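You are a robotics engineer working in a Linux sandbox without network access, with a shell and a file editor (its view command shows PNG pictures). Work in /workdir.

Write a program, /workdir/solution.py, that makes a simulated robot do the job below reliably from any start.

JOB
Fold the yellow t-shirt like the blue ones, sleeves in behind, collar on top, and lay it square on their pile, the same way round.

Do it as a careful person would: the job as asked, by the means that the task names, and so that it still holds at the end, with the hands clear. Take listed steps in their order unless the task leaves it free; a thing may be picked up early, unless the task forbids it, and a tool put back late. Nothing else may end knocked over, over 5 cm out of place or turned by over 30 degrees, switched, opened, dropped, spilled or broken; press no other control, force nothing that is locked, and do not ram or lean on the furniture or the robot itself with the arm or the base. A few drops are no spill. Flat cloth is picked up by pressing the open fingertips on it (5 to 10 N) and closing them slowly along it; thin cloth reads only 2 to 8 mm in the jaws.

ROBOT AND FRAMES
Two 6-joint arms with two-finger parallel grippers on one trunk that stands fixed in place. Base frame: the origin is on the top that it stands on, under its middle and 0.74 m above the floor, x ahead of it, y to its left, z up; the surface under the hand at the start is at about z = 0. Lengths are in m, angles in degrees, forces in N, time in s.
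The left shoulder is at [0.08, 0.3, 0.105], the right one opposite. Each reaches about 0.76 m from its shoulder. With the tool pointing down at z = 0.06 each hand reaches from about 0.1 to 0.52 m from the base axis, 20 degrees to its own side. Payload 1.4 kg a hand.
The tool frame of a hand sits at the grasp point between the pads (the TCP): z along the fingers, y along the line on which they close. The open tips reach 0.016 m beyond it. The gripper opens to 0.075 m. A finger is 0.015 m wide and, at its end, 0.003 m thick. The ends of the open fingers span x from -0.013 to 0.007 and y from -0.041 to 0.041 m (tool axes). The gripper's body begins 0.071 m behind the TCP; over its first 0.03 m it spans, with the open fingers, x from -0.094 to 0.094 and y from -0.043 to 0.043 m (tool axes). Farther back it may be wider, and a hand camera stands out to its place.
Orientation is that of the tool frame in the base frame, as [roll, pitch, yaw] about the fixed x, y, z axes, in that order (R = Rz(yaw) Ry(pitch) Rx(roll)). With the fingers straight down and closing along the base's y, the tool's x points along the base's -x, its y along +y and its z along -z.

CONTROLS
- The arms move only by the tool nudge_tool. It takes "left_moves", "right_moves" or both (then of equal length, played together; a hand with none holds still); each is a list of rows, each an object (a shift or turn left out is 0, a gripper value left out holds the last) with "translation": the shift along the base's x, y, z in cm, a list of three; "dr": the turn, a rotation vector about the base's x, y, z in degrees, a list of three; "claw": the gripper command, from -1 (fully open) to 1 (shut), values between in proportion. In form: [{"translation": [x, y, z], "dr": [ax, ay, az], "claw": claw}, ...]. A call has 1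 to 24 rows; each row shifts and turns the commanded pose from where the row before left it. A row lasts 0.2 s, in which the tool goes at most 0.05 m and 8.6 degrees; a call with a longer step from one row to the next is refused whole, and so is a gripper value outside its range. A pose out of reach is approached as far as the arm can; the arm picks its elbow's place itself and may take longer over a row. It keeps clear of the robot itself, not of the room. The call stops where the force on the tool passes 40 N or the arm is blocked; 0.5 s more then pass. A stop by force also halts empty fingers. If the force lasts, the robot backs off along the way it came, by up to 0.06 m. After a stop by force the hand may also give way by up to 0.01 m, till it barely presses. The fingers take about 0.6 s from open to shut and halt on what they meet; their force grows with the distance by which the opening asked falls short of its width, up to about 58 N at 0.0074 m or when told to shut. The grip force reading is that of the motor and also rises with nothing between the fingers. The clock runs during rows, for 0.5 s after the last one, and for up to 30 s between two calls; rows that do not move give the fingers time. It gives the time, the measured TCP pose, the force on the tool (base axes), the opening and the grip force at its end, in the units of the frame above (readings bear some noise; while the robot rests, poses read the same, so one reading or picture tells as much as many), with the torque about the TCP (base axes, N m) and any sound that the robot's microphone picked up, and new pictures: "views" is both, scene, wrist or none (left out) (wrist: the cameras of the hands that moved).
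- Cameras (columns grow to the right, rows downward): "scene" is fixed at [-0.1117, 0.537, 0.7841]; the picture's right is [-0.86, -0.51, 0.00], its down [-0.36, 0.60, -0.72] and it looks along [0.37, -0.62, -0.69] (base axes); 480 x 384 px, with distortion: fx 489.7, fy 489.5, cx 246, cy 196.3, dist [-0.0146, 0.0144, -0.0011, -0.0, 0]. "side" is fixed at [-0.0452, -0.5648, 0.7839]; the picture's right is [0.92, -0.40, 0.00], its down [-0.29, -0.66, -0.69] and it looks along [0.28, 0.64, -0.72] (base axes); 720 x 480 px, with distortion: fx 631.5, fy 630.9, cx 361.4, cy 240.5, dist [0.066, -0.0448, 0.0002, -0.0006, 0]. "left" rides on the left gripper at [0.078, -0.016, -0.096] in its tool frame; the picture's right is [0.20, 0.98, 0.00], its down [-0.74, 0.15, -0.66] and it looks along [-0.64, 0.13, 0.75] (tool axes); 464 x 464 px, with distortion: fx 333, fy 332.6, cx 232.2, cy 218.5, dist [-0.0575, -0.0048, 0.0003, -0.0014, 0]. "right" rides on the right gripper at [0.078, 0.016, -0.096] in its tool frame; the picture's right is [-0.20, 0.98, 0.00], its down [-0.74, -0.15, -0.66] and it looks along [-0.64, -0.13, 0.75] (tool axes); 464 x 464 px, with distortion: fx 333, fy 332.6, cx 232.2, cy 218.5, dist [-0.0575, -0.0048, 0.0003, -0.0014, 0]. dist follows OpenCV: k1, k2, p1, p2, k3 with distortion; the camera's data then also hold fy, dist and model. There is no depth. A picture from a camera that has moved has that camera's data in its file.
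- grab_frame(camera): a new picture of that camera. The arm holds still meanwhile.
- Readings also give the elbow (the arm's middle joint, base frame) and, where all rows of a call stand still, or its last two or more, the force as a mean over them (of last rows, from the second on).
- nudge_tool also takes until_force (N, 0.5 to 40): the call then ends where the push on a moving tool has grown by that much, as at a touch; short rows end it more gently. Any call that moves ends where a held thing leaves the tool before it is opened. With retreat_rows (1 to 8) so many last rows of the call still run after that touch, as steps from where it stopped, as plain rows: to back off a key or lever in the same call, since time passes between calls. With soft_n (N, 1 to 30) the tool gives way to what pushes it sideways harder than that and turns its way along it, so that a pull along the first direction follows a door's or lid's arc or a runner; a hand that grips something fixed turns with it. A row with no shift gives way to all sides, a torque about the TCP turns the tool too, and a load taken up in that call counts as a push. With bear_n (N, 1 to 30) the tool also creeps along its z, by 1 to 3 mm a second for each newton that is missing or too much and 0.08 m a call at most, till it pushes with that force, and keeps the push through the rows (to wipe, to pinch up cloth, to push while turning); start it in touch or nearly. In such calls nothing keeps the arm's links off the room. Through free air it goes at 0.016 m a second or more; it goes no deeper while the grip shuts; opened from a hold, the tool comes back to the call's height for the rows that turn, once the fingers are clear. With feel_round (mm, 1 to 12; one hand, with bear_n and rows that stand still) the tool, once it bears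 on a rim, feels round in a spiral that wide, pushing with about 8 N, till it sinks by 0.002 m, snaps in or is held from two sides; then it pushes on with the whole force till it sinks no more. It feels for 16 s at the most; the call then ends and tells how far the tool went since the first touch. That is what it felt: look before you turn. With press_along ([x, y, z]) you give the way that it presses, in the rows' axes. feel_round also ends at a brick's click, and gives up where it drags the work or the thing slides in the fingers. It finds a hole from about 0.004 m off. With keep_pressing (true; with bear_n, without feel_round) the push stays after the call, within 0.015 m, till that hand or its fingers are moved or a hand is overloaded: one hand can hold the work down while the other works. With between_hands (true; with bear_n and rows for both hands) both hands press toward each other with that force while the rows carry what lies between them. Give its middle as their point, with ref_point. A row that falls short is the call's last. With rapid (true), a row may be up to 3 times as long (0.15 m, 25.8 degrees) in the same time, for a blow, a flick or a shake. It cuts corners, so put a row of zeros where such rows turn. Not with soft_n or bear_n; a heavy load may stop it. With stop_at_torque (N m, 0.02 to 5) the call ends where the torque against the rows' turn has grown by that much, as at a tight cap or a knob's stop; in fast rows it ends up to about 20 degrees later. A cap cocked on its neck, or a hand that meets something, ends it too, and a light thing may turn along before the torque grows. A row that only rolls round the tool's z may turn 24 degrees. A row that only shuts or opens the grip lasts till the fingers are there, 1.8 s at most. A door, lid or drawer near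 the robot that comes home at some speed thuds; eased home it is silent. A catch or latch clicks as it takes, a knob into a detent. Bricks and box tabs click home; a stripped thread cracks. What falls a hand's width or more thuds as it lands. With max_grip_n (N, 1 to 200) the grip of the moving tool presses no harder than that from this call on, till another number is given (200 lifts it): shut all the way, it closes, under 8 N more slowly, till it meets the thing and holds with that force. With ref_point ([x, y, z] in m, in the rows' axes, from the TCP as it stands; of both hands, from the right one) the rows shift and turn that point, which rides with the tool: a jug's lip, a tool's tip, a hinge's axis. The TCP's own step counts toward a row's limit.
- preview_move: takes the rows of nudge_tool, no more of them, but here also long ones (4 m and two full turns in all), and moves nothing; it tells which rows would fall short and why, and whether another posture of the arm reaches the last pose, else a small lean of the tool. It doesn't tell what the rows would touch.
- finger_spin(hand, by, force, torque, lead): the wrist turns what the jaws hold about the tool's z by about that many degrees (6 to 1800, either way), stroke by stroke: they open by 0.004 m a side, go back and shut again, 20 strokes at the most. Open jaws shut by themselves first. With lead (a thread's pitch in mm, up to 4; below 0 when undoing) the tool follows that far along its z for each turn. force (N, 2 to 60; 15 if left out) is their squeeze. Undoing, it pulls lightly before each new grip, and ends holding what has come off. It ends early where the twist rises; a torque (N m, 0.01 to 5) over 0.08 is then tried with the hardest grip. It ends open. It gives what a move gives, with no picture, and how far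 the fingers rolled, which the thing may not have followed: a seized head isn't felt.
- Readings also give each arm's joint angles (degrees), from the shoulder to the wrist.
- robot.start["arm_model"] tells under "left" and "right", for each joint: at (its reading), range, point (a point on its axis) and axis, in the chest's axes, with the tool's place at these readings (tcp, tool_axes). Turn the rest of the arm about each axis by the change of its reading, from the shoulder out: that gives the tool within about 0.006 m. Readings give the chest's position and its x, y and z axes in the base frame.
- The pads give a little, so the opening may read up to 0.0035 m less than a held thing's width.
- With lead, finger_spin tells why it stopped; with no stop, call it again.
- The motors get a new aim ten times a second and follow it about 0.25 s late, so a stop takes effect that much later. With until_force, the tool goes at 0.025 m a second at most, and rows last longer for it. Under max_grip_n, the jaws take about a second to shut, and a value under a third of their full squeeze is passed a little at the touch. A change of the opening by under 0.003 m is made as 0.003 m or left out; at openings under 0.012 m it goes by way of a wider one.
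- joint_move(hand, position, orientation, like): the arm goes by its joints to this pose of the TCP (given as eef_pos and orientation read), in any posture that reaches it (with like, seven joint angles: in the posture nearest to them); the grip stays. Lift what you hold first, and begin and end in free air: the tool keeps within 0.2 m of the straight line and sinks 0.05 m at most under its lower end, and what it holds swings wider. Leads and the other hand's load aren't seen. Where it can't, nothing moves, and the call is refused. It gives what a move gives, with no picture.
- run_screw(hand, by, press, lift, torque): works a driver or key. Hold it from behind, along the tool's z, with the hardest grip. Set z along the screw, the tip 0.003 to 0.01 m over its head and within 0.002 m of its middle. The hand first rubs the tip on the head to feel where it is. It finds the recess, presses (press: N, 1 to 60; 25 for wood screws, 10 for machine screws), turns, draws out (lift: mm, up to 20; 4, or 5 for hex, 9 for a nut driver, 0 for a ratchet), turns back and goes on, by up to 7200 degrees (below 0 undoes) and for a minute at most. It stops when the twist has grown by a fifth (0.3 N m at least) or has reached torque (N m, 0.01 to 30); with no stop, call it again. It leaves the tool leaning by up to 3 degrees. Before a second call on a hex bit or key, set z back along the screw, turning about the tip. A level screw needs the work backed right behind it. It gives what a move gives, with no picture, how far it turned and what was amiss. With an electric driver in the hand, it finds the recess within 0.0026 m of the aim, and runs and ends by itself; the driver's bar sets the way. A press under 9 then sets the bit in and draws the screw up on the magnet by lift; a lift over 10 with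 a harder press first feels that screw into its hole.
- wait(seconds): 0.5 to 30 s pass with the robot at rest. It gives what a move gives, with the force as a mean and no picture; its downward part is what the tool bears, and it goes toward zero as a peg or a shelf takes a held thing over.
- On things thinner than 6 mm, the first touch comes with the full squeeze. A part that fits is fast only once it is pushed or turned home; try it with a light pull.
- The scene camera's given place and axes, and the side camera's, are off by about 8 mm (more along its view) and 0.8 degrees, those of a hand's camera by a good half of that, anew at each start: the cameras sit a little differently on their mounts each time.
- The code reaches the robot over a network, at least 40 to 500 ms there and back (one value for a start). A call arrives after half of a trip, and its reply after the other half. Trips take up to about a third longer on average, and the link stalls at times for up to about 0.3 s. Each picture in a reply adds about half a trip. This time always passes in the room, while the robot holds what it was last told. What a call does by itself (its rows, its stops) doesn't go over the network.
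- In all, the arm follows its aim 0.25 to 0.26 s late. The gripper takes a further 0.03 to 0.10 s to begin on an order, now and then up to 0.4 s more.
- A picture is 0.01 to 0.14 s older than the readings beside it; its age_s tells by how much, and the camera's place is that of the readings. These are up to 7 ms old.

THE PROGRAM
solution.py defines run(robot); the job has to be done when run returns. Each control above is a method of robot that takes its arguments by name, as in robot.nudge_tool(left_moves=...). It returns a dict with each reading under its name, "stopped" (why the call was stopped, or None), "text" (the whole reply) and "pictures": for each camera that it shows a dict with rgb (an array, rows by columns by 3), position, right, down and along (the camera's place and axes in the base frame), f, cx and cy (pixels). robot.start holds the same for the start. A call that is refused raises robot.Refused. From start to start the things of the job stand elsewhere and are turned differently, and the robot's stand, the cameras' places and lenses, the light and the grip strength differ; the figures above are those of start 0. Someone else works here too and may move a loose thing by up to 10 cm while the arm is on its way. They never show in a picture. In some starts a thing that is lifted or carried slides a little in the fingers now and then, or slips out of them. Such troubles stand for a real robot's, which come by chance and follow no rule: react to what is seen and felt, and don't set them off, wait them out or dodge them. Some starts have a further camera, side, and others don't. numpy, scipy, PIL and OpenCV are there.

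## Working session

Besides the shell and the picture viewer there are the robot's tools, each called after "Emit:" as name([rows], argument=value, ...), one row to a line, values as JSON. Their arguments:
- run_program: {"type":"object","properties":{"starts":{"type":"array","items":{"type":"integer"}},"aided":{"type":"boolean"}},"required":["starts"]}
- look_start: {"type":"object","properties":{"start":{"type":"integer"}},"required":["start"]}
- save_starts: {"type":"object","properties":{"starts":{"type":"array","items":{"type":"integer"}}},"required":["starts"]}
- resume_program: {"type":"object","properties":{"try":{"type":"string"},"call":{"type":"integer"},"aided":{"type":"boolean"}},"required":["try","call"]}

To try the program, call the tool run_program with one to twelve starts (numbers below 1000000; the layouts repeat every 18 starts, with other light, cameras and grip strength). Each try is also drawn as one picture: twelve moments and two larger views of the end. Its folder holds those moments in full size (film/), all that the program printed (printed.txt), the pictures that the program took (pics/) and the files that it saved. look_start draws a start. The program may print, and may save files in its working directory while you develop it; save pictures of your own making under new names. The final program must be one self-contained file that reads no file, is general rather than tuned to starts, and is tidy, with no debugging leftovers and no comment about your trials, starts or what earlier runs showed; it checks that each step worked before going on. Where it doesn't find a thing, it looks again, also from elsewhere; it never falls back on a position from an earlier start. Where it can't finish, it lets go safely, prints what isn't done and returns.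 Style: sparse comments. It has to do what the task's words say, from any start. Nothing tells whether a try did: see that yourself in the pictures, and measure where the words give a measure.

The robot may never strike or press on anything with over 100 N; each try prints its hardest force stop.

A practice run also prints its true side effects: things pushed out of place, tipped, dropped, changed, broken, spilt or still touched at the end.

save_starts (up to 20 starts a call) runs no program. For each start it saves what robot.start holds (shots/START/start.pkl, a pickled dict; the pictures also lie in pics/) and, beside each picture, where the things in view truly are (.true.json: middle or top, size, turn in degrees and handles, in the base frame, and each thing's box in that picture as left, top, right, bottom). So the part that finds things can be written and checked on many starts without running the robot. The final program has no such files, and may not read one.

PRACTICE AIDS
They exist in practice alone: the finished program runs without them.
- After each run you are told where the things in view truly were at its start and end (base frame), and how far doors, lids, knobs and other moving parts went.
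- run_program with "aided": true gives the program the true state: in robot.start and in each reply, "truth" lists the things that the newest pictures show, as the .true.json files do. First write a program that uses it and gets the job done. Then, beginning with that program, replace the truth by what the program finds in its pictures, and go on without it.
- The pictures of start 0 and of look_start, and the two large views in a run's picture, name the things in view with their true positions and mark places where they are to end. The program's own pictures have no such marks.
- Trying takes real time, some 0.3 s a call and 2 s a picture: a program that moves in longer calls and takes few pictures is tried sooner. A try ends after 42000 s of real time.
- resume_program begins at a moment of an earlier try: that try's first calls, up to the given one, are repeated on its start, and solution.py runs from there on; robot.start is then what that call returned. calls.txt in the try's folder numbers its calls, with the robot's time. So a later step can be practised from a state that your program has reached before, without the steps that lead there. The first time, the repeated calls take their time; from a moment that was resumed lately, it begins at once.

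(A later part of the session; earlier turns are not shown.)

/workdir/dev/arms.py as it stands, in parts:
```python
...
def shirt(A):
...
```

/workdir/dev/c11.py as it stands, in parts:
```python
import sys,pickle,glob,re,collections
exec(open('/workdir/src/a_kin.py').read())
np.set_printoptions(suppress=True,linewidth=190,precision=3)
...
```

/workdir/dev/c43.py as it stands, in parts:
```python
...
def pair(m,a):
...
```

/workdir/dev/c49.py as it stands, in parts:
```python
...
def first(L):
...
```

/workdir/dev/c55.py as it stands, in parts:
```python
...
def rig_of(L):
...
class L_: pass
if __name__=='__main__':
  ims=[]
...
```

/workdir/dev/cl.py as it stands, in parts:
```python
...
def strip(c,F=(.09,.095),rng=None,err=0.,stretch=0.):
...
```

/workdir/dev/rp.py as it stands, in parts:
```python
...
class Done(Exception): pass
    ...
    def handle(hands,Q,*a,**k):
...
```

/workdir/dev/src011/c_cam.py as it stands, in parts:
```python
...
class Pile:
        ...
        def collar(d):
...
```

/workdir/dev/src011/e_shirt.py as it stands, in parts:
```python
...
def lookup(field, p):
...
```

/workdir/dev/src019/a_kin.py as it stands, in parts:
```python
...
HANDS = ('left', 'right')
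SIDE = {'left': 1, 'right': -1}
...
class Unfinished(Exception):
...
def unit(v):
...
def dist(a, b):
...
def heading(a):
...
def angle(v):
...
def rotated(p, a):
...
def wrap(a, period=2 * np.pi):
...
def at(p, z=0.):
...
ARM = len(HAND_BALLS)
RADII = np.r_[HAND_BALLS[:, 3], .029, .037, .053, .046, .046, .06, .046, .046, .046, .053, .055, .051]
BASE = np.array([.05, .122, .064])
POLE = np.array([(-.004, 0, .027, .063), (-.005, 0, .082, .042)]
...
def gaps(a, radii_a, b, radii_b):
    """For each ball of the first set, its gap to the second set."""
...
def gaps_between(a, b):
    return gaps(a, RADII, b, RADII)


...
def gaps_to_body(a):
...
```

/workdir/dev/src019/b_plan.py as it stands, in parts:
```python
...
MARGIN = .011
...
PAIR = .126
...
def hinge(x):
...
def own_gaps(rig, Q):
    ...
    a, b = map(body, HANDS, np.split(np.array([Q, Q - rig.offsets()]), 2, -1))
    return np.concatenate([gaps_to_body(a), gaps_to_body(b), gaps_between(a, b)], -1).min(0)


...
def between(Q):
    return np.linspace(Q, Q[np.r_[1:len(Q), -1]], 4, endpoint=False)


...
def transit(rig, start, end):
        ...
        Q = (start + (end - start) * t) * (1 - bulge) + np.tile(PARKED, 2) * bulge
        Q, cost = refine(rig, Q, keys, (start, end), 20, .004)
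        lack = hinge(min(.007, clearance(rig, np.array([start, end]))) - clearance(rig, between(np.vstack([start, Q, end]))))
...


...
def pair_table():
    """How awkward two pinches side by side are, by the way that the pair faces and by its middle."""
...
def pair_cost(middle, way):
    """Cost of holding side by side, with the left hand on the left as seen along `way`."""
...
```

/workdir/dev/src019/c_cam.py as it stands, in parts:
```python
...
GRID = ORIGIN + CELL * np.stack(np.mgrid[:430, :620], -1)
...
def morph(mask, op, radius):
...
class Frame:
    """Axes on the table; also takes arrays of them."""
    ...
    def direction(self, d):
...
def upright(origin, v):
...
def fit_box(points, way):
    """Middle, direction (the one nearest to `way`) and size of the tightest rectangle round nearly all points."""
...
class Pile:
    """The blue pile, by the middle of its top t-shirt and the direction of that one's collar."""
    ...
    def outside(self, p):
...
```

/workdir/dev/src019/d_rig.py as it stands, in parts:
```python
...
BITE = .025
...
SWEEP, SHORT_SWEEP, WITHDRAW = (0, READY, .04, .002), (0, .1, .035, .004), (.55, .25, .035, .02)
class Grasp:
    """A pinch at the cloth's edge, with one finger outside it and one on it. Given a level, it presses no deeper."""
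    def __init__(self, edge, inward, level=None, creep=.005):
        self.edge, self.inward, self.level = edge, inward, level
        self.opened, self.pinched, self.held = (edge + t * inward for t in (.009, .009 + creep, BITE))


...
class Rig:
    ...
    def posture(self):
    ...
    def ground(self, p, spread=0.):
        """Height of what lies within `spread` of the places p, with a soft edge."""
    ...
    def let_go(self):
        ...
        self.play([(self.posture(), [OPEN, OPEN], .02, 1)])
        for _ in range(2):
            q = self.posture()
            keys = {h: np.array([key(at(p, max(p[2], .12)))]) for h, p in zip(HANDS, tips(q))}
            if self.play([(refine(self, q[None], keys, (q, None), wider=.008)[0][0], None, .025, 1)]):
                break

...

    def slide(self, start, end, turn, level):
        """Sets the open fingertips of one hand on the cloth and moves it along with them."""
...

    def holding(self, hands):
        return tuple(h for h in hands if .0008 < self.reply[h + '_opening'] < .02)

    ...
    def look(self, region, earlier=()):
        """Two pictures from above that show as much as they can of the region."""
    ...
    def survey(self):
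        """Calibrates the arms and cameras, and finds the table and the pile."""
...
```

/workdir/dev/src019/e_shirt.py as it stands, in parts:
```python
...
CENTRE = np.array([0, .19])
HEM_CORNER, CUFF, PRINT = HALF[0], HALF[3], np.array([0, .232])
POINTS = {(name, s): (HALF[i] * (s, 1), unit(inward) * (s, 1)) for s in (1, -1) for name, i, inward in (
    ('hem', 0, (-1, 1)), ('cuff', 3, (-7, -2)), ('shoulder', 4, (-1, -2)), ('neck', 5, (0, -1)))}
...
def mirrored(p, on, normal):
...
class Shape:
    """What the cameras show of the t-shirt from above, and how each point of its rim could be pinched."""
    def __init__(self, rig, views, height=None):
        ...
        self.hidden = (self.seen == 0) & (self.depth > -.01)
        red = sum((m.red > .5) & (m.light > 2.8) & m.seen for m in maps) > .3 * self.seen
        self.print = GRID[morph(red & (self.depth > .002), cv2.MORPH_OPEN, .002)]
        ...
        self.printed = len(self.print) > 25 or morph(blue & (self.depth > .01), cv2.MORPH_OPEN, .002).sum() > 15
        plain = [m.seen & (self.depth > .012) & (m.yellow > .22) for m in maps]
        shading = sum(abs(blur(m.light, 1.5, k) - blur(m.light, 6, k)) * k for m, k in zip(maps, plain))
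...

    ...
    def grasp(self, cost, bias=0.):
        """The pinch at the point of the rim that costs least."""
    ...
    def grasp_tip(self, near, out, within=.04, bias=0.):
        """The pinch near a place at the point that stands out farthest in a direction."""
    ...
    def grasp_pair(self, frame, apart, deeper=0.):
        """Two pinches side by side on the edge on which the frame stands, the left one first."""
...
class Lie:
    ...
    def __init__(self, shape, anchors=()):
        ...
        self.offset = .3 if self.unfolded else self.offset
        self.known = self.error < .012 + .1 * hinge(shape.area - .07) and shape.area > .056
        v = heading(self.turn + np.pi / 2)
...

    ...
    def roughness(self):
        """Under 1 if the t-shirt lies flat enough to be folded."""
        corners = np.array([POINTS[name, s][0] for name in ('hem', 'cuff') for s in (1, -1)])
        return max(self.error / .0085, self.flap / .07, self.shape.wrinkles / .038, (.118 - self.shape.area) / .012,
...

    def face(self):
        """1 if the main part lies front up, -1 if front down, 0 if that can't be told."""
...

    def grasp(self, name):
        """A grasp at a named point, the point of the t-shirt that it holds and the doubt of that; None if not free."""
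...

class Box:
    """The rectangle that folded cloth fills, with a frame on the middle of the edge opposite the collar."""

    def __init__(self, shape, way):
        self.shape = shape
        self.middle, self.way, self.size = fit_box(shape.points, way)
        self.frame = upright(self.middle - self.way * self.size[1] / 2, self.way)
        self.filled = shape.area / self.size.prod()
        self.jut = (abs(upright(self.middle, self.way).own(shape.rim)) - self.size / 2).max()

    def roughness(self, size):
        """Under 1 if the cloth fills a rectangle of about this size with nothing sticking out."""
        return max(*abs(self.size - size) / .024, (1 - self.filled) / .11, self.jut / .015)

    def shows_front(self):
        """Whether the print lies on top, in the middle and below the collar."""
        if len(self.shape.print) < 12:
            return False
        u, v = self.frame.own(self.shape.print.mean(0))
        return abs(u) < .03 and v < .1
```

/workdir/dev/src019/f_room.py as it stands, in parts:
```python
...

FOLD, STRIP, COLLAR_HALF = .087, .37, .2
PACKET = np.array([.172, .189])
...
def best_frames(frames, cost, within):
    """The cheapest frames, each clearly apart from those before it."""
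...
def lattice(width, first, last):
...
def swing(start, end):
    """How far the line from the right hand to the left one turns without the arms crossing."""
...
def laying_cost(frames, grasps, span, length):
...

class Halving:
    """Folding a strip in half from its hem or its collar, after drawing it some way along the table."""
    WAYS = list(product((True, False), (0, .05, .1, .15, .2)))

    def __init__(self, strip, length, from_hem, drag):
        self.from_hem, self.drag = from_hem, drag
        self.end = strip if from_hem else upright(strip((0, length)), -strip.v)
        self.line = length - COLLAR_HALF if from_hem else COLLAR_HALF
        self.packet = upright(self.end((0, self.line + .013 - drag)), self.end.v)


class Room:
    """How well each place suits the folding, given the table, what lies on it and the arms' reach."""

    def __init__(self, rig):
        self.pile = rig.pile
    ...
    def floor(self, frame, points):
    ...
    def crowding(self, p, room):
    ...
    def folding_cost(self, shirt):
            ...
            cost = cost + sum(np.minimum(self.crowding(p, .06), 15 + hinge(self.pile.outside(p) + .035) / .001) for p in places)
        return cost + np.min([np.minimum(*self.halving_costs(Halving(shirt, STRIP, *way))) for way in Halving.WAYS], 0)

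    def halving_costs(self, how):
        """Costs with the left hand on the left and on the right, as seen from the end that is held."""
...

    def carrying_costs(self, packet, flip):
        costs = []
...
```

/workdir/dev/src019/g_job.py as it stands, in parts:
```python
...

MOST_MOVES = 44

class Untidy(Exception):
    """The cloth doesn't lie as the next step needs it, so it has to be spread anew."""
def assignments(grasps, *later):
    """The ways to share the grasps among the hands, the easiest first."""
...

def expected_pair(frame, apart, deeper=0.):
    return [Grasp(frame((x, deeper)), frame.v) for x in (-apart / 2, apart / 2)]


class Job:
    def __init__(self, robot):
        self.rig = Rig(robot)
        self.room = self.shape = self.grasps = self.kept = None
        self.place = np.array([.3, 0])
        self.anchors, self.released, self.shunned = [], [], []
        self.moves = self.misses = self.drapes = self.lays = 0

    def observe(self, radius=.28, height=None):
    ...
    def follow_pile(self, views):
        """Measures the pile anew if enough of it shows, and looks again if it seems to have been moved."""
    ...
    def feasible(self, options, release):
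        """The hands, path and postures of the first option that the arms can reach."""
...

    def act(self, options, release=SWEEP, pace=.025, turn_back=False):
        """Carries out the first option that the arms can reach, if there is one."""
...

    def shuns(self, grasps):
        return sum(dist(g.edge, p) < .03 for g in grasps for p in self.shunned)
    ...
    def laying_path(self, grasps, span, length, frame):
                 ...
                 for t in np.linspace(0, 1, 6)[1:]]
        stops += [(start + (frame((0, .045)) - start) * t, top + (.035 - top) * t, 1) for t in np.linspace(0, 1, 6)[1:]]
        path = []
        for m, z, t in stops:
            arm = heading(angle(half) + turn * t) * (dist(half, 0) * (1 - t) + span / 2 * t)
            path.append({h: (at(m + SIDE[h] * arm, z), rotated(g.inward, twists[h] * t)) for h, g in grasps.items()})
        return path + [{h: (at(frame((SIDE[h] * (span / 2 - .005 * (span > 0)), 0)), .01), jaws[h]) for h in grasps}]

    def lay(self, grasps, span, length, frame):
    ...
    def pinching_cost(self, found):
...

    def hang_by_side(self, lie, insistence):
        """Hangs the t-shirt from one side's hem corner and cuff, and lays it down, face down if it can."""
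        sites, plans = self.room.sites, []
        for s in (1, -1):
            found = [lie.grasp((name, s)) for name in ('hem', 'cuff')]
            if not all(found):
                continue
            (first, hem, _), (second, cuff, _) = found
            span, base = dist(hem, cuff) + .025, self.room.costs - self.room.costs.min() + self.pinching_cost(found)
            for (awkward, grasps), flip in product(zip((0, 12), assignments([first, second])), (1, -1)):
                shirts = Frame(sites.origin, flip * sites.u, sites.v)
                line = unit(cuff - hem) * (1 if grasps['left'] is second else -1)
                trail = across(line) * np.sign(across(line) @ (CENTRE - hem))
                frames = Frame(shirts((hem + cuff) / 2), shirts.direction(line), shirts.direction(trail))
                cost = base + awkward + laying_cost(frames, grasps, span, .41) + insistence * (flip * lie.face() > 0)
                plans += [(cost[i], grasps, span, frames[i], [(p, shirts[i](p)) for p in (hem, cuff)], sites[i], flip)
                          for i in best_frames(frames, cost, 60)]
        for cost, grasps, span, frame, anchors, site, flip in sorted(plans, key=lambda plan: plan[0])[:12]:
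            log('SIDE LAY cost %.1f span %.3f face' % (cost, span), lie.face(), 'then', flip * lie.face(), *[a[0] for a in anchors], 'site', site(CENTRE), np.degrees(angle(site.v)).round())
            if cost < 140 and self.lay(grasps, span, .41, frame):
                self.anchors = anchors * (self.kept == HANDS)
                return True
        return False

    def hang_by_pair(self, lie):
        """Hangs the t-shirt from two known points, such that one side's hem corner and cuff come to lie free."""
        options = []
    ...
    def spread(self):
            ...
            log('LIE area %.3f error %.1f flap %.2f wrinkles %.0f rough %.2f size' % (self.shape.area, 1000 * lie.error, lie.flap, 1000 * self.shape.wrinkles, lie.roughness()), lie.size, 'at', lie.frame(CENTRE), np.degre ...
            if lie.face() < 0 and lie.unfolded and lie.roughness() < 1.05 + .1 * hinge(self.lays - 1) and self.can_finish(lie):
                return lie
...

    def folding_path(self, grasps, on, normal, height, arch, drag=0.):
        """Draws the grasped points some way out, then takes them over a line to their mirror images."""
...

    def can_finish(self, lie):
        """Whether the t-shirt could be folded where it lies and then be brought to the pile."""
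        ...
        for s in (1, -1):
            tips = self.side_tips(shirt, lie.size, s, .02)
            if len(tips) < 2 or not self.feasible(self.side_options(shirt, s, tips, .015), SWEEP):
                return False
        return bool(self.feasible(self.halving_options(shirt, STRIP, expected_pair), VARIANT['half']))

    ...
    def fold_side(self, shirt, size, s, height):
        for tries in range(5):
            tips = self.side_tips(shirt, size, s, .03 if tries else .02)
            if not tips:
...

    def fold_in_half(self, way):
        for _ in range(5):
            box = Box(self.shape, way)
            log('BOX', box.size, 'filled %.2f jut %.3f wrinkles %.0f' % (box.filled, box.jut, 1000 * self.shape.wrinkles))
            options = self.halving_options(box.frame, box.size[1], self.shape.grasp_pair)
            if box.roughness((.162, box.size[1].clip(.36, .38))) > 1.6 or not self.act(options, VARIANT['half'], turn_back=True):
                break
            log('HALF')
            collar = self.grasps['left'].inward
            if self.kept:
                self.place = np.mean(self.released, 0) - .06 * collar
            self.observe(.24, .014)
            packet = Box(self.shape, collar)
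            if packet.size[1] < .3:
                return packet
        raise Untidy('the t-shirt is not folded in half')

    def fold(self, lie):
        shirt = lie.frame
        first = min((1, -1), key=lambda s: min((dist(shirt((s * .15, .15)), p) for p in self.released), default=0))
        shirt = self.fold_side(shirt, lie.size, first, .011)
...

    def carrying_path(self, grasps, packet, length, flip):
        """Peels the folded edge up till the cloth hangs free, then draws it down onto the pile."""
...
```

```bash
cd /workdir; python3 - <<'E'
import re
def sub(f,a,b,n=1):
    s=open(f).read(); assert s.count(a)>=1,(f,a); assert n==0 or s.count(a)==n,(f,a,s.count(a)); open(f,'w').write(s.replace(a,b))
# collision margins
sub('src/a_kin.py',"BASE = np.array([.05","ROOMY = RADII + np.r_[np.zeros(ARM - 1), .003, .011, np.zeros(11)]\nBASE = np.array([.05")
sub('src/a_kin.py','''    return gaps(a, RADII, b, RADII)
''','''    return gaps(a, ROOMY, b, ROOMY)


def gaps_to_arm(a, b):
    return gaps(a[..., ARM:, :], ROOMY[ARM:], b, ROOMY)
''')
sub('src/b_plan.py','''    return np.concatenate([gaps_to_body(a), gaps_to_body(b), gaps_between(a, b)], -1).min(0)
''','''    soft = [MARGIN + (gaps_to_arm(*pair) - .028) / 4 for pair in ((a, b), (b, a))]
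    return np.concatenate([gaps_to_body(a), gaps_to_body(b), gaps_between(a, b), *soft], -1).min(0)
''')
sub('src/b_plan.py',"(start, end), 20, .004)","(start, end), 20, .007)")
sub('src/b_plan.py',"-1]], 4, endpoint=False)","-1]], 6, endpoint=False)")
sub('src/d_rig.py',"        for _ in range(2):\n            q = self.posture()","        for wider in (.008, .016, .03):\n            q = self.posture()")
sub('src/d_rig.py',"(q, None), wider=.008)","(q, None), wider=wider)")
# no sliding on the pile
s=open('src/d_rig.py').read(); a=s.index("    def slide(self"); b=s.index("    def holding(self"); open('src/d_rig.py','w').write(s[:a]+s[b:])
sub('src/d_rig.py',"        self.edge, self.inward, self.level = edge, inward, level\n        self.opened, self.pinched, self.held = (edge + t * inward for t in (.009, .009 + creep, BITE))",
 "        self.edge, self.inward, self.level, self.slack = edge, inward, level, 0.\n        self.opened, self.pinched, self.held = (edge + t * inward for t in (.009, .009 + creep, BITE))")
# room
s=open('src/f_room.py').read(); a=s.index("class Halving:"); b=s.index("class Room:")
s=s[:a]+'''class Halving:
    """Folding a strip in half from its collar or its hem, after towing it along the table by one of its ends."""
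    WAYS = [(False, .06 * i) for i in range(-4, 4)] + [(True, .06 * i) for i in range(-4, 1)]

    def __init__(self, strip, length, from_hem, shift):
        def end(hem, along):
            return upright(strip((0, along + length * (not hem))), strip.v if hem else -strip.v)

        self.from_hem, self.shift = from_hem, shift
        self.towed, self.end = end(shift < 0, 0), end(from_hem, shift)
        self.line = length / 2 + (-.008 if from_hem else .015)
        self.packet = upright(self.end((0, self.line + .013)), self.end.v)


'''+s[b:]
a=s.index("    def halving_costs("); b=s.index("    def carrying_costs(")
s=s[:a]+'''    def pair_costs(self, end, *stations):
        """Costs of holding an end at places along the strip, with the left hand on the left and on the right."""
        cost = sum(self.crowding(end((u, v)), .045) for u in (-.07, .07) for v, _ in stations)
        return [cost + sum(weight * pair_cost(end((0, v + .012)), s * end.v) for v, weight in stations) for s in (1, -1)]

    def towing_costs(self, how):
        return self.pair_costs(how.towed, (0, 1), (-abs(how.shift), .3))

    def doubling_costs(self, how):
        return self.pair_costs(how.end, (0, 1), (how.line, .1), (2 * how.line - .025, .4))

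    def halving_cost(self, how):
        cost = HEM_FIRST * how.from_hem + 3 * self.floor(how.packet, lattice(.2, 0, .2))
        cost = cost + np.minimum(*self.doubling_costs(how)) + np.minimum(*self.carrying_costs(how.packet, how.from_hem))
        if how.shift:
            cost = cost + 10 + 10 * (how.shift > 0) + 20 * abs(how.shift) + np.minimum(*self.towing_costs(how))
        return cost

'''+s[b:]
s=s.replace("np.min([np.minimum(*self.halving_costs(Halving(shirt, STRIP, *way))) for way in Halving.WAYS], 0)","np.min([self.halving_cost(Halving(shirt, STRIP, *way)) for way in Halving.WAYS], 0)")
s=s.replace("FOLD, STRIP, COLLAR_HALF = .087, .37, .2","FOLD, STRIP, HEM_FIRST = .087, .37, 50")
open('src/f_room.py','w').write(s)
E
cat > dev/c68.py <<'E'
"""best site costs with collar-first only and hem-first only"""
src=open('/workdir/dev/c55.py').read(); exec(src[:src.index("if __name__")])
from multiprocessing import Pool
def one(L):
    rig=rig_of(L); out='L%2d'%L; W=Halving.WAYS
    for name,ways in (('collar',[w for w in W if not w[0]]),('hem',[w for w in W if w[0]])):
        Halving.WAYS=ways; t=time.time(); room=Room(rig); i=room.costs.argmin(); F=room.sites[i]
        c=[room.halving_cost(Halving(F,STRIP,*w)) for w in ways]
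        out+=' | %s %3.0f n%4d at %s %4.0f shift %5.2f half %3.0f %2.0fs'%(name,room.costs[i]-HEM_FIRST*(name=='hem'),(room.costs<room.costs[i]+20).sum(),F(CENTRE),np.degrees(angle(F.v)),ways[np.argmin(c)][1],min(c)-HEM_FIRST*(name=='hem'),time.time()-t)
    Halving.WAYS=W
    return out
pair_table()
for o in Pool(2).imap(one,range(18)): print(o,flush=True)
E
export OMP_NUM_THREADS=1 OPENBLAS_NUM_THREADS=1; time python3 dev/c68.py
```

```text
L 0 | collar 120 n  48 at [0.305 0.015]   90 shift  0.00 half  90  4s | hem 119 n  31 at [0.29 0.03]   90 shift  0.00 half  82  4s
L 1 | collar  44 n  51 at [0.335 0.18 ]   60 shift -0.18 half  26  4s | hem  31 n  62 at [0.335 0.18 ]   60 shift -0.18 half  20  3s
L 2 | collar  87 n  65 at [ 0.305 -0.195]  -60 shift -0.18 half  38  4s | hem  74 n  25 at [ 0.29  -0.195]  -60 shift -0.18 half  30  4s
L 3 | collar  76 n  44 at [ 0.32 -0.18]  -60 shift -0.18 half  30  4s | hem  65 n  47 at [ 0.305 -0.195]  -60 shift -0.18 half  24  4s
L 4 | collar  66 n  36 at [0.305 0.18 ]   60 shift -0.18 half  26  4s | hem  50 n  39 at [0.305 0.21 ]   60 shift -0.24 half  21  3s
L 5 | collar  51 n  55 at [0.32 0.18]   60 shift -0.18 half  27  4s | hem  37 n  54 at [0.32 0.18]   60 shift -0.18 half  19  3s
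L 6 | collar  49 n  82 at [0.32  0.195]   60 shift -0.18 half  32  4s | hem  34 n  92 at [0.32  0.195]   60 shift -0.18 half  21  3s
L 7 | collar  66 n  64 at [ 0.305 -0.09 ]  120 shift  0.12 half  32  4s | hem  67 n  69 at [0.275 0.045]   90 shift  0.00 half  16  3s
L 8 | collar  71 n  53 at [0.305 0.21 ]   60 shift -0.24 half  37  4s | hem  53 n  19 at [0.305 0.21 ]   60 shift -0.24 half  21  3s
L 9 | collar  49 n  33 at [0.32 0.21]   60 shift -0.24 half  32  4s | hem  33 n  24 at [0.32 0.21]   60 shift -0.24 half  21  4s
L10 | collar  48 n  92 at [ 0.335 -0.18 ]  -60 shift -0.18 half  31  4s | hem  34 n  65 at [ 0.35  -0.195]  -60 shift -0.18 half  26  3s
L11 | collar  84 n 104 at [0.335 0.12 ]   45 shift -0.12 half  41  4s | hem  61 n  71 at [0.305 0.165]   45 shift  0.00 half  48  3s
L12 | collar  81 n  41 at [ 0.29 -0.09]  120 shift  0.00 half  46  4s | hem  74 n  61 at [ 0.305 -0.165]  -45 shift  0.00 half  51  4s
L13 | collar  56 n 111 at [ 0.365 -0.15 ] -135 shift  0.00 half  16  4s | hem  43 n  79 at [ 0.35 -0.15] -135 shift  0.00 half   8  4s
L14 | collar  56 n  42 at [0.245 0.   ] -135 shift  0.00 half   9  3s | hem  49 n 113 at [0.26  0.015] -135 shift  0.00 half  12  3s
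L15 | collar  67 n  83 at [ 0.305 -0.09 ]  120 shift  0.12 half  32  4s | hem  62 n  57 at [0.275 0.045]   90 shift  0.00 half  14  4s
L16 | collar  53 n 104 at [0.29  0.015]  150 shift  0.00 half  20  4s | hem  42 n  78 at [ 0.32 -0.12] -120 shift  0.00 half  14  4s
L17 | collar  57 n  86 at [0.245 0.   ]  135 shift  0.00 half  10  3s | hem  51 n 111 at [ 0.35 -0.12]  -45 shift -0.12 half  33  3s
real	1m24.638s
user	2m27.873s
sys	0m0.701s
```

```bash
cd /workdir; python3 - <<'E'
def sub(f,a,b,n=1):
    s=open(f).read(); assert s.count(a)>=1,(f,a); assert n==0 or s.count(a)==n,(f,a,s.count(a)); open(f,'w').write(s.replace(a,b))
def between(f,a,b,new):
    s=open(f).read(); i=s.index(a); j=s.index(b,i) if b else len(s); open(f,'w').write(s[:i]+new+s[j:])
R='src/f_room.py'
between(R,'class Halving:','class Room:','''class Halving:
    """Folding a strip's collar over onto its hem, after towing the strip along the table by one of its ends."""
    SHIFTS = .06 * np.arange(-4, 4)

    def __init__(self, strip, length, shift):
        self.shift, self.line = shift, length / 2 + .015
        self.towed = strip if shift < 0 else upright(strip((0, length)), -strip.v)
        self.collar = upright(strip((0, length + shift)), -strip.v)
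        self.packet = upright(self.collar((0, self.line + .013)), -strip.v)


''')
sub(R,"FOLD, STRIP, HEM_FIRST = .087, .37, 50","FOLD, STRIP = .087, .37")
sub(R,"Halving(shirt, STRIP, *way)) for way in Halving.WAYS]","Halving(shirt, STRIP, shift)) for shift in Halving.SHIFTS]")
between(R,'    def pair_costs(',None,'''    def pair_costs(self, end, *stations):
        """Costs of holding an end at places along the strip, with the left hand on the left and on the right."""
        cost = sum(self.crowding(end((u, v)), .045) for u in (-.07, .07) for v, _ in stations)
        return [cost + sum(weight * pair_cost(end((0, v + .012)), s * end.v) for v, weight in stations) for s in (1, -1)]

    def towing_costs(self, how):
        return self.pair_costs(how.towed, (0, 1), (-abs(how.shift), .3))

    def doubling_costs(self, how):
        return self.pair_costs(how.collar, (0, 1), (how.line, .1), (2 * how.line - .025, .4))

    def carrying_costs(self, packet):
        turns = {s: angle(s * self.pile.way) - angle(s * packet.v) for s in (1, -1)}
        return [pair_cost(packet((0, .012)), s * packet.v) + self.landing[s] + turn ** 2 + (hinge(abs(turn) - 2.4) / .13) ** 2
                for s, turn in turns.items()]

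    def halving_cost(self, how):
        cost = np.minimum(*self.doubling_costs(how)) + np.minimum(*self.carrying_costs(how.packet))
        if how.shift:
            cost = cost + 10 + 10 * (how.shift > 0) + 20 * abs(how.shift) + np.minimum(*self.towing_costs(how))
        return cost + 3 * self.floor(how.packet, lattice(.2, 0, .2))
''')
G='src/g_job.py'
sub(G,"MOST_MOVES = 44","MOST_MOVES = 90")
between(G,'def expected_pair(','class Job:','''def expected_pair(frame, apart, deeper=0.):
    return [Grasp(frame((x, deeper)), frame.v) for x in (-apart / 2, apart / 2)]


def side_by_side(pair, costs):
    """The ways to share a pair of grasps among the hands, the easier first."""
    return [dict(zip(HANDS, pair[::s])) for cost, s in sorted(zip(costs, (1, -1))) if cost < 250]


''')
sub(G,'''        stops += [(start + (frame((0, .045)) - start) * t, top + (.035 - top) * t, 1) for t in np.linspace(0, 1, 6)[1:]]
        path = []
        for m, z, t in stops:
            arm = heading(angle(half) + turn * t) * (dist(half, 0) * (1 - t) + span / 2 * t)
            path.append({h: (at(m + SIDE[h] * arm, z), rotated(g.inward, twists[h] * t)) for h, g in grasps.items()})
''','''        stops += [(start + (frame((0, .045)) - start) * (t + self.lead * t * (1 - t)), top + (.035 - top) * t, 1)
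                  for t in np.linspace(0, 1, 6)[1:]]
        slant, path = -span / 2 * (frame.u @ frame.v) * at(frame.v, 1), []
        for m, z, t in stops:
            arm = at(heading(angle(half) + turn * t) * (dist(half, 0) * (1 - t) + span / 2 * t)) + t * min(z / .15, 1) * slant
            path.append({h: (at(m, z) + SIDE[h] * arm, rotated(g.inward, twists[h] * t)) for h, g in grasps.items()})
''')
sub(G,"        self.moves = self.misses = self.drapes = self.lays = 0\n","        self.moves = self.misses = self.drapes = self.lays = self.repeats = 0\n        self.lead = .6\n")
between(G,"    def hang_by_side(","    def hang_by_pair(",'''    def hang_by_side(self, lie, insistence):
        """Hangs the t-shirt from one side's hem corner and cuff, and lays it down, face down if it can."""
        sites, plans, slant = self.room.sites, [], heading(np.radians((17, 17, 14.5, 19.5)[self.lays % 4]))
        for s in (1, -1):
            found = [lie.grasp((name, s)) for name in ('hem', 'cuff')]
            again = all(found) and all(any(dist(g.edge, p) < .06 for p in self.released) for g, _, _ in found)
            if not all(found) or again and self.repeats > 1:
                continue
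            (first, hem, _), (second, cuff, _) = found
            span, base = dist(hem, cuff) + .025, self.room.costs - self.room.costs.min() + self.pinching_cost(found)
            for (awkward, grasps), flip in product(zip((0, 12), assignments([first, second])), (1, -1)):
                shirts = Frame(sites.origin, flip * sites.u, sites.v)
                line = unit(cuff - hem) * (1 if grasps['left'] is second else -1)
                frames = Frame(shirts((hem + cuff) / 2), shirts.direction(line), shirts.direction(slant * (-s, 1)))
                cost = base + awkward + laying_cost(frames, grasps, span, .41) + insistence * (flip * lie.face() > 0)
                plans += [(cost[i], grasps, span, frames[i], [(p, shirts[i](p)) for p in (hem, cuff)], again, sites[i], flip)
                          for i in best_frames(frames, cost, 60)]
        for cost, grasps, span, frame, anchors, again, site, flip in sorted(plans, key=lambda plan: plan[0])[:12]:
            log('SIDE LAY cost %.1f span %.3f face' % (cost, span), lie.face(), 'then', flip * lie.face(), *[a[0] for a in anchors], 'site', site(CENTRE), np.degrees(angle(site.v)).round(), 'slant %.1f lead %.1f again %d' % (np.degrees(angle(slant)), self.lead, again))
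            if cost < 140 and self.lay(grasps, span, .41, frame):
                self.anchors, self.repeats = anchors * (self.kept == HANDS), again * (self.repeats + 1)
                return True
        self.repeats = 0
        return False

''')
sub(G,"lie.roughness() < 1.05 + .1 * hinge(self.lays - 1) and self.can_finish(lie):","flat and self.can_finish(lie):")
sub(G,"            if lie.face() < 0 and lie.unfolded and flat","            flat = lie.roughness() < self.leeway() + .05 * hinge(self.lays - 1)\n            if lie.face() < 0 and lie.unfolded and flat")
sub(G,'''    def shuns(self, grasps):''','''    def leeway(self):
        """A factor on all tolerances, which grows as the moves run out."""
        return 1 + hinge(self.moves / MOST_MOVES - .5)

    def shuns(self, grasps):''')
between(G,"    def folding_path(","    def can_finish(",'''    def folding_path(self, grasps, on, normal, height, arch):
        """Takes the grasped points over a line to their mirror images."""
        path = []
        for t in np.linspace(0, 1, 7)[1:]:
            path.append({})
            for h, g in grasps.items():
                d, goal = (g.held - on) @ normal, mirrored(g.inward, 0, normal)
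                jaws = rotated(g.inward, t * wrap(angle(goal) - angle(g.inward), np.pi)) if t < 1 else goal
                z = self.rig.ground(g.held) * (1 - t) + height + arch * d * np.sin(np.pi * t)
                path[-1][h] = at(g.held - t * (2 * d + g.slack) * normal, z), jaws
        return path

    def side_tips(self, shirt, size, s, first=True):
        """Pinches at the hem corner and cuff of one side, as far as they lie beyond the line of its fold."""
        tips = []
        for name, out in (('hem', (s * .85, -.53)), ('cuff', (s * .96, .27))):
            own, inward = POINTS[name, s]
            g = self.shape.grasp_tip(shirt(own * size), shirt.direction(out), .055, -.6 * s * shirt.u)
            g.slack = first * .6 * np.clip(s * (own + BITE * inward - shirt.own(g.held))[0], 0, .03)
            tips += [g] * bool(s * shirt.own(g.edge)[0] > FOLD + (.02 if first else .03))
        return tips

    def side_options(self, shirt, s, tips, height):
        on, normal = shirt((s * FOLD, 0)), s * shirt.u
        ends = [mirrored(g.held, on, normal) for g in tips], [mirrored(g.inward, 0, normal) for g in tips]
        return ((hands, self.folding_path(hands, on, normal, height, .9)) for hands in assignments(tips, ends))

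    def towing_options(self, how, pair):
        pulls = np.linspace(0, abs(how.shift), 5)[1:]
        for grasps in side_by_side(pair(how.towed, PAIR), self.room.towing_costs(how)):
            yield grasps, [{h: (at(g.pinched - d * g.inward, z), g.inward) for h, g in grasps.items()}
                           for d, z in zip(pulls, (.022, .022, .022, .012))]

    def doubling_options(self, how, pair):
        for grasps in side_by_side(pair(how.collar, PAIR, .006), self.room.doubling_costs(how)):
            yield grasps, self.folding_path(grasps, how.collar((0, how.line)), -how.collar.v, .022, .7)

    def halving_plan(self, strip, length, pair):
        """The first move of the easiest way to fold the strip in half such that the pile can be reached afterwards."""
        ways = [Halving(strip, length, shift) for shift in Halving.SHIFTS]
        for how in sorted(ways, key=self.room.halving_cost)[:4]:
            log('HALVING %.2f cost %.0f' % (how.shift, self.room.halving_cost(how)))
            plan = (self.feasible(self.carrying_options(expected_pair(how.packet, PAIR), how.packet, PACKET[1]), WITHDRAW)
                    and self.feasible(self.doubling_options(how, expected_pair if how.shift else pair), VARIANT['half']))
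            if plan and how.shift:
                plan = self.feasible(self.towing_options(how, pair), VARIANT['half'])
            if plan:
                return plan
        return None

''')
sub(G,"tips = self.side_tips(shirt, lie.size, s, .02)","tips = self.side_tips(shirt, lie.size, s)")
sub(G,"return bool(self.feasible(self.halving_options(shirt, STRIP, expected_pair), VARIANT['half']))","return bool(self.halving_plan(shirt, STRIP, expected_pair))")
sub(G,"self.side_tips(shirt, size, s, .03 if tries else .02)","self.side_tips(shirt, size, s, not tries)")
between(G,"    def act(self","    def leeway(",'''    def perform(self, plan, release=SWEEP, pace=.025, turn_back=False):
        """Carries out the plan, if there is one."""
        if plan is None:
            return False
        if self.moves >= MOST_MOVES:
            raise Unfinished('the t-shirt could not be folded neatly and stacked')
        self.grasps, path, Q = plan
        self.moves += 1
        self.kept = self.rig.handle(tuple(self.grasps), Q, release, pace, turn_back)
        if self.kept is None:
            self.misses += 1
            self.shunned += [g.edge for g in self.grasps.values()] * (self.misses > 1)
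        else:
            self.misses, self.shunned = 0, []
            self.released = [path[-1][h][0][:2] for h in self.kept]
        return True

    def act(self, options, release=SWEEP, **manner):
        return self.perform(self.feasible(options, release), release, **manner)

''')
between(G,"    def fold_in_half(","    def fold(self",'''    def fold_in_half(self, way):
        for _ in range(6):
            box = Box(self.shape, way)
            log('BOX', box.size, 'filled %.2f jut %.3f wrinkles %.0f' % (box.filled, box.jut, 1000 * self.shape.wrinkles), 'widths', box.widths(), 'bent', box.bent(), 'rough %.2f' % box.strip_roughness())
            if box.strip_roughness() > self.leeway():
                break
            plan = self.halving_plan(box.frame, box.size[1], self.shape.grasp_pair)
            if not self.perform(plan, VARIANT['half'], turn_back=True):
                break
            log('HALF' if dist(np.mean([p for p, _ in plan[1][-1].values()], 0)[:2], self.grasps['left'].held) > .3 else 'TOW')
            if self.kept:
                middle = np.mean(self.released, 0)
                self.place = middle + .11 * unit(box.middle - middle)
            self.observe(.18, .014)
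            packet = Box(self.shape, -box.way)
            if packet.size[1] < .3:
                return packet
        raise Untidy('the t-shirt is not folded in half')

''')
between(G,"    def carrying_path(",None,'''    def carrying_path(self, grasps, packet, length):
        """Peels the folded edge up till the cloth hangs free, then draws it down onto the pile."""
        pile, top, hang = self.rig.pile, Pile.HEIGHT, length - BITE
        target = upright(pile.frame((0, .002 - length / 2)), pile.way)
        held = np.array([g.pinched for g in grasps.values()])
        ends = np.array([target(packet.own(p)) for p in held])
        turn, middle, end = swing(held[0] - held[1], ends[0] - ends[1]), held.mean(0), ends.mean(0)
        lifted, start, high = middle + .8 * hang * packet.v, end + (hang + .06) * pile.way, top + hang + .035
        stops = [(middle + (lifted - middle) * t ** 1.3, .02 + (high - .02) * t, 0) for t in (.25, .5, .75, 1)]
        stops += [(lifted + (start - lifted) * t, high, t) for t in (.2, .4, .6, .8, .96, 1, 1)]
        stops += [(start + (end + .05 * pile.way - start) * t, high + (top + .045 - high) * t, 1) for t in (.33, .67, 1)]
        path = [{h: (at(m + rotated(p - middle, turn * t), z), rotated(packet.v, turn * t)) for h, p in zip(grasps, held)}
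                for m, z, t in stops]
        return path + [{h: (at(p, top + .018), pile.way) for h, p in zip(grasps, ends)}]

    def carrying_options(self, pair, packet, length):
        for grasps in side_by_side(pair, self.room.carrying_costs(packet)):
            yield grasps, self.carrying_path(grasps, packet, length)

    def carry(self, box):
        """Takes the folded cloth to the pile, if it is neat."""
        rig = self.rig
        for _ in range(5):
            report(self, box)
            if max(box.roughness(PACKET - (.008, 0)), box.off_centre() / .022) > 1.3 * self.leeway():
                break
            region = rig.pile.outside(GRID) < .05
            views = rig.look(region)
            self.follow_pile(views + rig.look(region, views))
            pairs = [self.shape.grasp_pair(box.frame, apart) for apart in (np.clip(box.size[0] - .034, PAIR, .15), PAIR - .006)]
            log('CARRY')
            if not self.act((option for pair in pairs for option in self.carrying_options(pair, box.frame, box.size[1])),
                            WITHDRAW, turn_back=True):
                break
            if self.kept == HANDS:
                return
            self.observe(.16, .014)
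            box = Box(self.shape, box.way)
        raise Untidy('the folded t-shirt was not brought to the pile')

    def inspect(self):
        """Checks that the cloth lies neatly and square on the pile."""
        self.place = self.rig.pile.middle
        self.observe(.15, Pile.HEIGHT + .014)
        pile = self.rig.pile
        box = Box(self.shape, pile.way)
        turn = abs(wrap(angle(box.way) - angle(pile.way)))
        edges = abs(pile.frame.own(box.middle)) + abs(box.size * (1 + .5 * turn) - PACKET) / 2
        report(self, box, 'mis %.2f' % max(edges.max() / .022, turn / .17))
        if max(edges.max() / .022, turn / .17, box.roughness(PACKET), box.off_centre() / .025) > self.leeway():
            raise Untidy('the folded t-shirt does not lie neatly on the pile')

    def work(self):
        shape = Shape(self.rig, self.rig.survey())
        self.room, self.place = Room(self.rig), shape.middle if shape.area else self.place
        self.observe(.2)
        while True:
            try:
                self.carry(self.fold(self.spread()))
                return self.inspect()
            except Untidy as why:
                log('UNTIDY', why)
                self.moves += 1
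                if self.moves > MOST_MOVES - 10:
                    raise Unfinished(why)
                self.released, self.drapes = [], 0
                self.observe(.22)
''')
E
grep -n "printed\|\.print\|shows_front" src/*.py
```

```text
src/e_shirt.py:55:        self.print = GRID[morph(red & (self.depth > .002), cv2.MORPH_OPEN, .002)]
src/e_shirt.py:57:        self.printed = len(self.print) > 25 or morph(blue & (self.depth > .01), cv2.MORPH_OPEN, .002).sum() > 15
src/e_shirt.py:95:        self.anchors = list(anchors) + ([(PRINT, shape.print.mean(0))] if len(shape.print) > 25 else [])
src/e_shirt.py:161:        if abs(beyond) < .03 or not self.shape.printed and cover(PRINT, self.normal, self.offset) > -.015:
src/e_shirt.py:163:        return (1 if self.shape.printed else -1) * (1 if beyond < 0 else -1)
src/e_shirt.py:194:    def shows_front(self):
src/e_shirt.py:196:        if len(self.shape.print) < 12:
src/e_shirt.py:198:        u, v = self.frame.own(self.shape.print.mean(0))
src/g_job.py:243:            log('LIE area %.3f error %.1f flap %.2f wrinkles %.0f rough %.2f size' % (self.shape.area, 1000 * lie.error, lie.flap, 1000 * self.shape.wrinkles, lie.roughness()), lie.size, 'at', lie.frame(CENTRE), np.degrees(angle(lie.frame.v)).round(), 'print', len(self.shape.print), 'face', lie.face())
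```

```bash
cd /workdir; python3 - <<'E'
def sub(f,a,b,n=1):
    s=open(f).read(); assert s.count(a)>=1,(f,a); assert n==0 or s.count(a)==n,(f,a,s.count(a)); open(f,'w').write(s.replace(a,b))
def between(f,a,b,new):
    s=open(f).read(); i=s.index(a); j=s.index(b,i) if b else len(s); open(f,'w').write(s[:i]+new+s[j:])
open('dev/ed.py','w').write('''def sub(f,a,b,n=1):
    s=open(f).read(); assert s.count(a)>=1,(f,a); assert n==0 or s.count(a)==n,(f,a,s.count(a)); open(f,'w').write(s.replace(a,b))
def between(f,a,b,new):
    s=open(f).read(); i=s.index(a); j=s.index(b,i) if b else len(s); open(f,'w').write(s[:i]+new+s[j:])
A,B,C,D,E,R,G=['/workdir/src/%s.py'%n for n in 'a_kin b_plan c_cam d_rig e_shirt f_room g_job'.split()]
''')
E_='src/e_shirt.py'
between(E_,"        red = sum((m.red > .5)","        plain = [",'''        reds = [GRID[morph((m.red > .5) & (m.light > 2.8) & m.seen & (self.depth > .004), cv2.MORPH_OPEN, .002)] for m in maps]
        reds = [red.mean(0) for red in reds if len(red) > max(25, .6 * max(map(len, reds)))]
        self.print = np.mean(reds, 0) if reds else None
        blue = (sum((m.blue > 0) & m.seen for m in maps) > .3 * self.seen) & (rig.pile.outside(GRID) > .02)
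        self.printed = bool(reds) or morph(blue & (self.depth > .01), cv2.MORPH_OPEN, .002).sum() > 15
''')
sub(E_,"([(PRINT, shape.print.mean(0))] if len(shape.print) > 25 else [])","[(PRINT, shape.print)] * (shape.print is not None)")
sub(E_,"self.error < .012 + .1 * hinge(shape.area - .07) and shape.area > .056","self.error < .012 + .5 * np.clip(shape.area - .06, 0, .009) and shape.area > .056")
between(E_,"        corners = np.array([POINTS[name, s][0] for name","    def face(",'''        hem, cuff = (-lookup(self.shape.depth, self.frame(p * (s, 1))) for p in (HEM_CORNER, CUFF) for s in (1,))
''')
between(E_,"        hem, cuff = (-lookup","    def face(",'''        frame = upright(self.origin - CENTRE[1] * self.frame.v, self.frame.v)
        lacking = [-lookup(self.shape.depth, frame(p * (s, 1))) / most
                   for p, most in ((HEM_CORNER, .03), (CUFF, .055)) for s in (1, -1)]
        return max(self.error / .0085, self.flap / .07, self.shape.wrinkles / .038, (.118 - self.shape.area) / .009,
                   (1 - self.size.min()) / .06, *lacking)

''')
between(E_,"class Box:",None,'''class Box:
    """The rectangle that folded cloth fills, with a frame on the middle of the edge opposite the collar."""

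    def __init__(self, shape, way):
        self.shape = shape
        self.middle, self.way, self.size = fit_box(shape.points, way)
        self.frame = upright(self.middle - self.way * self.size[1] / 2, self.way)
        self.filled = shape.area / self.size.prod()
        self.jut = (abs(upright(self.middle, self.way).own(shape.rim)) - self.size / 2).max()
        u, v = self.frame.own(shape.points).T
        rows = [u[abs(v - y) < .005] for y in np.arange(.025, self.size[1] - .045, .01)]
        self.sides = np.array([(-row.min(initial=0), row.max(initial=0)) for row in rows] or [(0, 0)])
        self.crooked = np.ptp(self.sides, axis=0).max()

    def roughness(self, size):
        """Under 1 if the cloth fills a rectangle of about this size with nothing sticking out."""
        return max(*abs(self.size - size) / .024, (1 - self.filled) / .11, self.jut / .015)

    def off_centre(self):
        """How far the print lies from the middle line, if it shows below the collar."""
        if self.shape.print is None:
            return np.inf
        u, v = self.frame.own(self.shape.print)
        return abs(u) if v < .1 else np.inf
''')
E
cat > dev/c69.py <<'E'
"""box features of strips and packets"""
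exec(open('/workdir/dev/use.py').read())
import re
run=sys.argv[1]; m=lambda x:' '.join('%3.0f'%(1000*y) for y in np.ravel(x))
for s in sys.argv[2:]:
    L=open(f'/workdir/runs/{run}_start{s}/log.txt').read().split('NOTE ')[1:]
    for n in range(1,len(L)):
        kind='strip' if 'BOX' in L[n] and 'FOLD SIDE' in L[n-1] else 'pack' if '\nHALF\n' in L[n-1] and 'PACKET' in L[n] else 'pile' if 'CARRY' in L[n-1] and ' mis ' in L[n] else None
        if not kind: continue
        rig,V,d=undump(f'/workdir/runs/{run}_start{s}/step{n}.pkl'); sh=Shape(rig,V,dict(strip=.008,pack=.014,pile=.054)[kind]); t=d['truth']
        way=rig.pile.way if kind=='pile' else unit(np.array(t['neck'][:2])-sh.middle); b=Box(sh,way); k=np.linspace(0,len(b.sides)-1,6).astype(int)
        print(kind,'%s.%-2d'%(s,n),m(b.size),'f %.2f jut'%b.filled,m(b.jut),'crook',m(b.crooked),'|',m(b.sides[k,0]),'|',m(b.sides[k,1]),'| neck',m(b.frame.own(np.array(t['neck'][:2]))),'print',sh.print is not None and m(b.frame.own(sh.print)))
E
export OMP_NUM_THREADS=1 OPENBLAS_NUM_THREADS=1; python3 dev/c69.py 019 219 225 228 216 229 232 240 245 249 236 242 248 | sort -s -k1,1r
```

```text
strip 219.12 160 371 f 1.00 jut  11 crook   9 |  78  77  84  85  80  79 |  85  84  79  78  76  78 | neck  15 363 print False
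strip 225.5  151 370 f 1.00 jut  10 crook   9 |  77  74  75  76  76  76 |  73  72  74  75  79  79 | neck  28 370 print False
strip 228.9  161 370 f 0.98 jut  21 crook  16 |  77  78  85  87  78  77 |  83  80  77  70  80  85 | neck -14 358 print False
strip 216.9  193 377 f 0.98 jut  19 crook  32 |  83  91  92  94 110  98 |  97  89  89  96 102 102 | neck -40 375 print False
strip 216.25 179 370 f 0.99 jut  14 crook  24 |  79  83  89  89 102  81 |  93  86  81  87  91  93 | neck -38 359 print False
strip 229.7  147 373 f 1.00 jut  13 crook  14 |  78  72  76  74  72  70 |  84  71  73  74  71  70 | neck   7 377 print False
strip 232.9  162 363 f 1.00 jut  10 crook  14 |  87  80  82  79  78  78 |  79  82  87  82  78  79 | neck   5 361 print False
strip 232.23 138 377 f 1.00 jut  19 crook  12 |  71  69  67  69  69  71 |  76  72  67  65  68  68 | neck  -1 358 print False
strip 240.8  148 359 f 0.99 jut  16 crook  13 |  75  74  74  75  75  72 |  79  77  75  71  65  75 | neck  -4 347 print False
strip 245.16 177 356 f 0.94 jut  14 crook  33 | 102  95  81  83  70  71 |  90  98  88  79  83  84 | neck  13 361 print False
strip 249.9  161 365 f 0.99 jut  17 crook  15 |  76  86  89  76  79  78 |  79  77  83  84  81  81 | neck  15 362 print False
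strip 236.13 169 365 f 0.99 jut  15 crook   9 |  87  88  88  84  82  82 |  87  83  85  81  85  89 | neck  -2 364 print False
strip 242.6  173 364 f 0.93 jut  15 crook  29 |  95  95  81  69  69  68 |  98  93  83  80  76  74 | neck   3 368 print False
strip 242.27 162 374 f 1.00 jut   9 crook  14 |  75  80  85  81  79  86 |  74  77  79  81  83  88 | neck  15 375 print False
strip 248.9  154 368 f 0.99 jut  12 crook  18 |  74  81  78  76  77  71 |  89  82  72  75  73  72 | neck  17 371 print False
strip 248.28 160 377 f 1.00 jut  11 crook   9 |  81  85  82  78  78  78 |  82  82  81  81  78  77 | neck  19 376 print False
pile 219.14 175 199 f 0.97 jut  13 crook  24 |  77  79  84  90  97  87 |  79  79  81  86  91  93 | neck  10 216 print  -2  57
pile 225.7  184 189 f 0.95 jut  11 crook  18 |  77  79  81  83  88  94 |  83  85  88  92  94  95 | neck  -8 201 print -14  37
pile 228.13 190 198 f 0.98 jut  13 crook  13 |  87  94  98  98  96  97 |  87  88  92  95  97  98 | neck  -4 195 print False
pile 216.29 207 191 f 0.96 jut   9 crook  16 |  98 102 104 110 113  97 | 101 104 107 108 108  99 | neck   4 203 print   4  60
pile 229.9  162 199 f 0.94 jut  14 crook  30 |  69  81  92  87  71  75 |  55  78  81  75  83  84 | neck  -2 212 print -11  72
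pile 232.26 142 192 f 0.98 jut  12 crook  18 |  70  70  70  72  72  72 |  58  60  68  74  74  74 | neck  -5 195 print -27  64
pile 240.10 187 204 f 0.89 jut  10 crook  54 |  43  51  63  91  96  96 |  85  89  94  97  97  96 | neck  28 219 print  18  81
pile 245.18 185 210 f 0.97 jut  13 crook  21 |  97  99  96  90  89  84 |  97  97 101  81  83  85 | neck   3 222 print -18  78
pile 249.11 188 197 f 0.97 jut   7 crook  16 |  96  94  97  98  94  83 |  94  96  96  99  98  87 | neck   0 213 print -12  74
pile 236.15 200 183 f 0.95 jut  12 crook  29 |  88  89  94  98 102 107 |  79  84  90  96 100 108 | neck   4 176 print  -5  34
pile 242.8  187 207 f 0.90 jut  16 crook  33 |  94  98  97  96  91  76 |  96  97 109  94  79  84 | neck   1 225 print -25  79
pile 242.29 196 203 f 0.89 jut  14 crook  39 |  97 102 102 101  98  84 |  91  99 106 105  76  68 | neck -35 211 print -26  57
pile 248.13 145 199 f 0.93 jut  11 crook  25 |  72  72  76  76  78  54 |  81  73  75  73  71  67 | neck  29 203 print -28  58
pile 248.30 153 199 f 1.00 jut  10 crook  16 |  86  73  71  73  79  80 |  81  72  73  80  78  77 | neck  -2 207 print -23  56
pack 219.13 171 183 f 0.98 jut  14 crook  12 |  81  81  82  86  87  89 |  82  80  84  85  87  92 | neck  -0 177 print False
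pack 225.6  160 188 f 0.96 jut  12 crook   7 |  77  76  74  75  76  76 |  84  82  80  78  78  79 | neck -48 185 print -10  41
pack 228.10 183 193 f 0.97 jut  11 crook  14 |  85  87  90  93  94  95 |  86  89  91  94  96  98 | neck  -3 191 print False
pack 216.10 221 168 f 0.97 jut   8 crook  18 | 100 105 109 114 118 118 | 117 115 113 106 107 107 | neck -49 165 print False
pack 216.28 180 204 f 0.99 jut   9 crook   8 |  92  92  91  90  91  91 |  90  86  88  90  93  94 | neck  -4 198 print False
pack 229.8  168 179 f 0.95 jut  10 crook  14 |  83  84  86  86  85  86 |  84  88  88  88  85  75 | neck  -6 182 print False
pack 232.24 151 187 f 0.99 jut  10 crook   8 |  72  73  75  76  78  80 |  71  73  73  75  76  80 | neck  13 188 print False
pack 240.9  147 204 f 0.98 jut  10 crook  11 |  72  70  72  74  76  73 |  73  74  74  70  76  78 | neck  -0 193 print False
pack 245.17 189 206 f 0.94 jut  10 crook  24 |  91  96  98  99  97  75 |  84  90 102  97 100  83 | neck  10 215 print False
pack 249.10 170 197 f 0.97 jut  12 crook   6 |  87  85  85  87  87  85 |  82  83  83  85  86  88 | neck  27 198 print False
pack 236.14 176 184 f 0.96 jut  17 crook   8 |  89  86  87  88  90  94 |  83  84  85  88  90  91 | neck  16 173 print   1  43
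pack 242.7  178 195 f 0.95 jut  10 crook  12 |  83  86  89  92  94  92 |  85  85  87  87  92  91 | neck  27 200 print False
pack 242.28 185 190 f 0.98 jut  11 crook  11 |  88  91  93  94  94  99 |  89  89  90  93  95  96 | neck  20 190 print False
pack 248.10 160 194 f 0.97 jut  10 crook   8 |  85  82  82  80  80  77 |  83  82  83  82  80  79 | neck   7 199 print False
pack 248.29 162 186 f 0.99 jut  10 crook   9 |  81  83  83  82  80  82 |  86  85  81  80  78  81 | neck  17 187 print False
```

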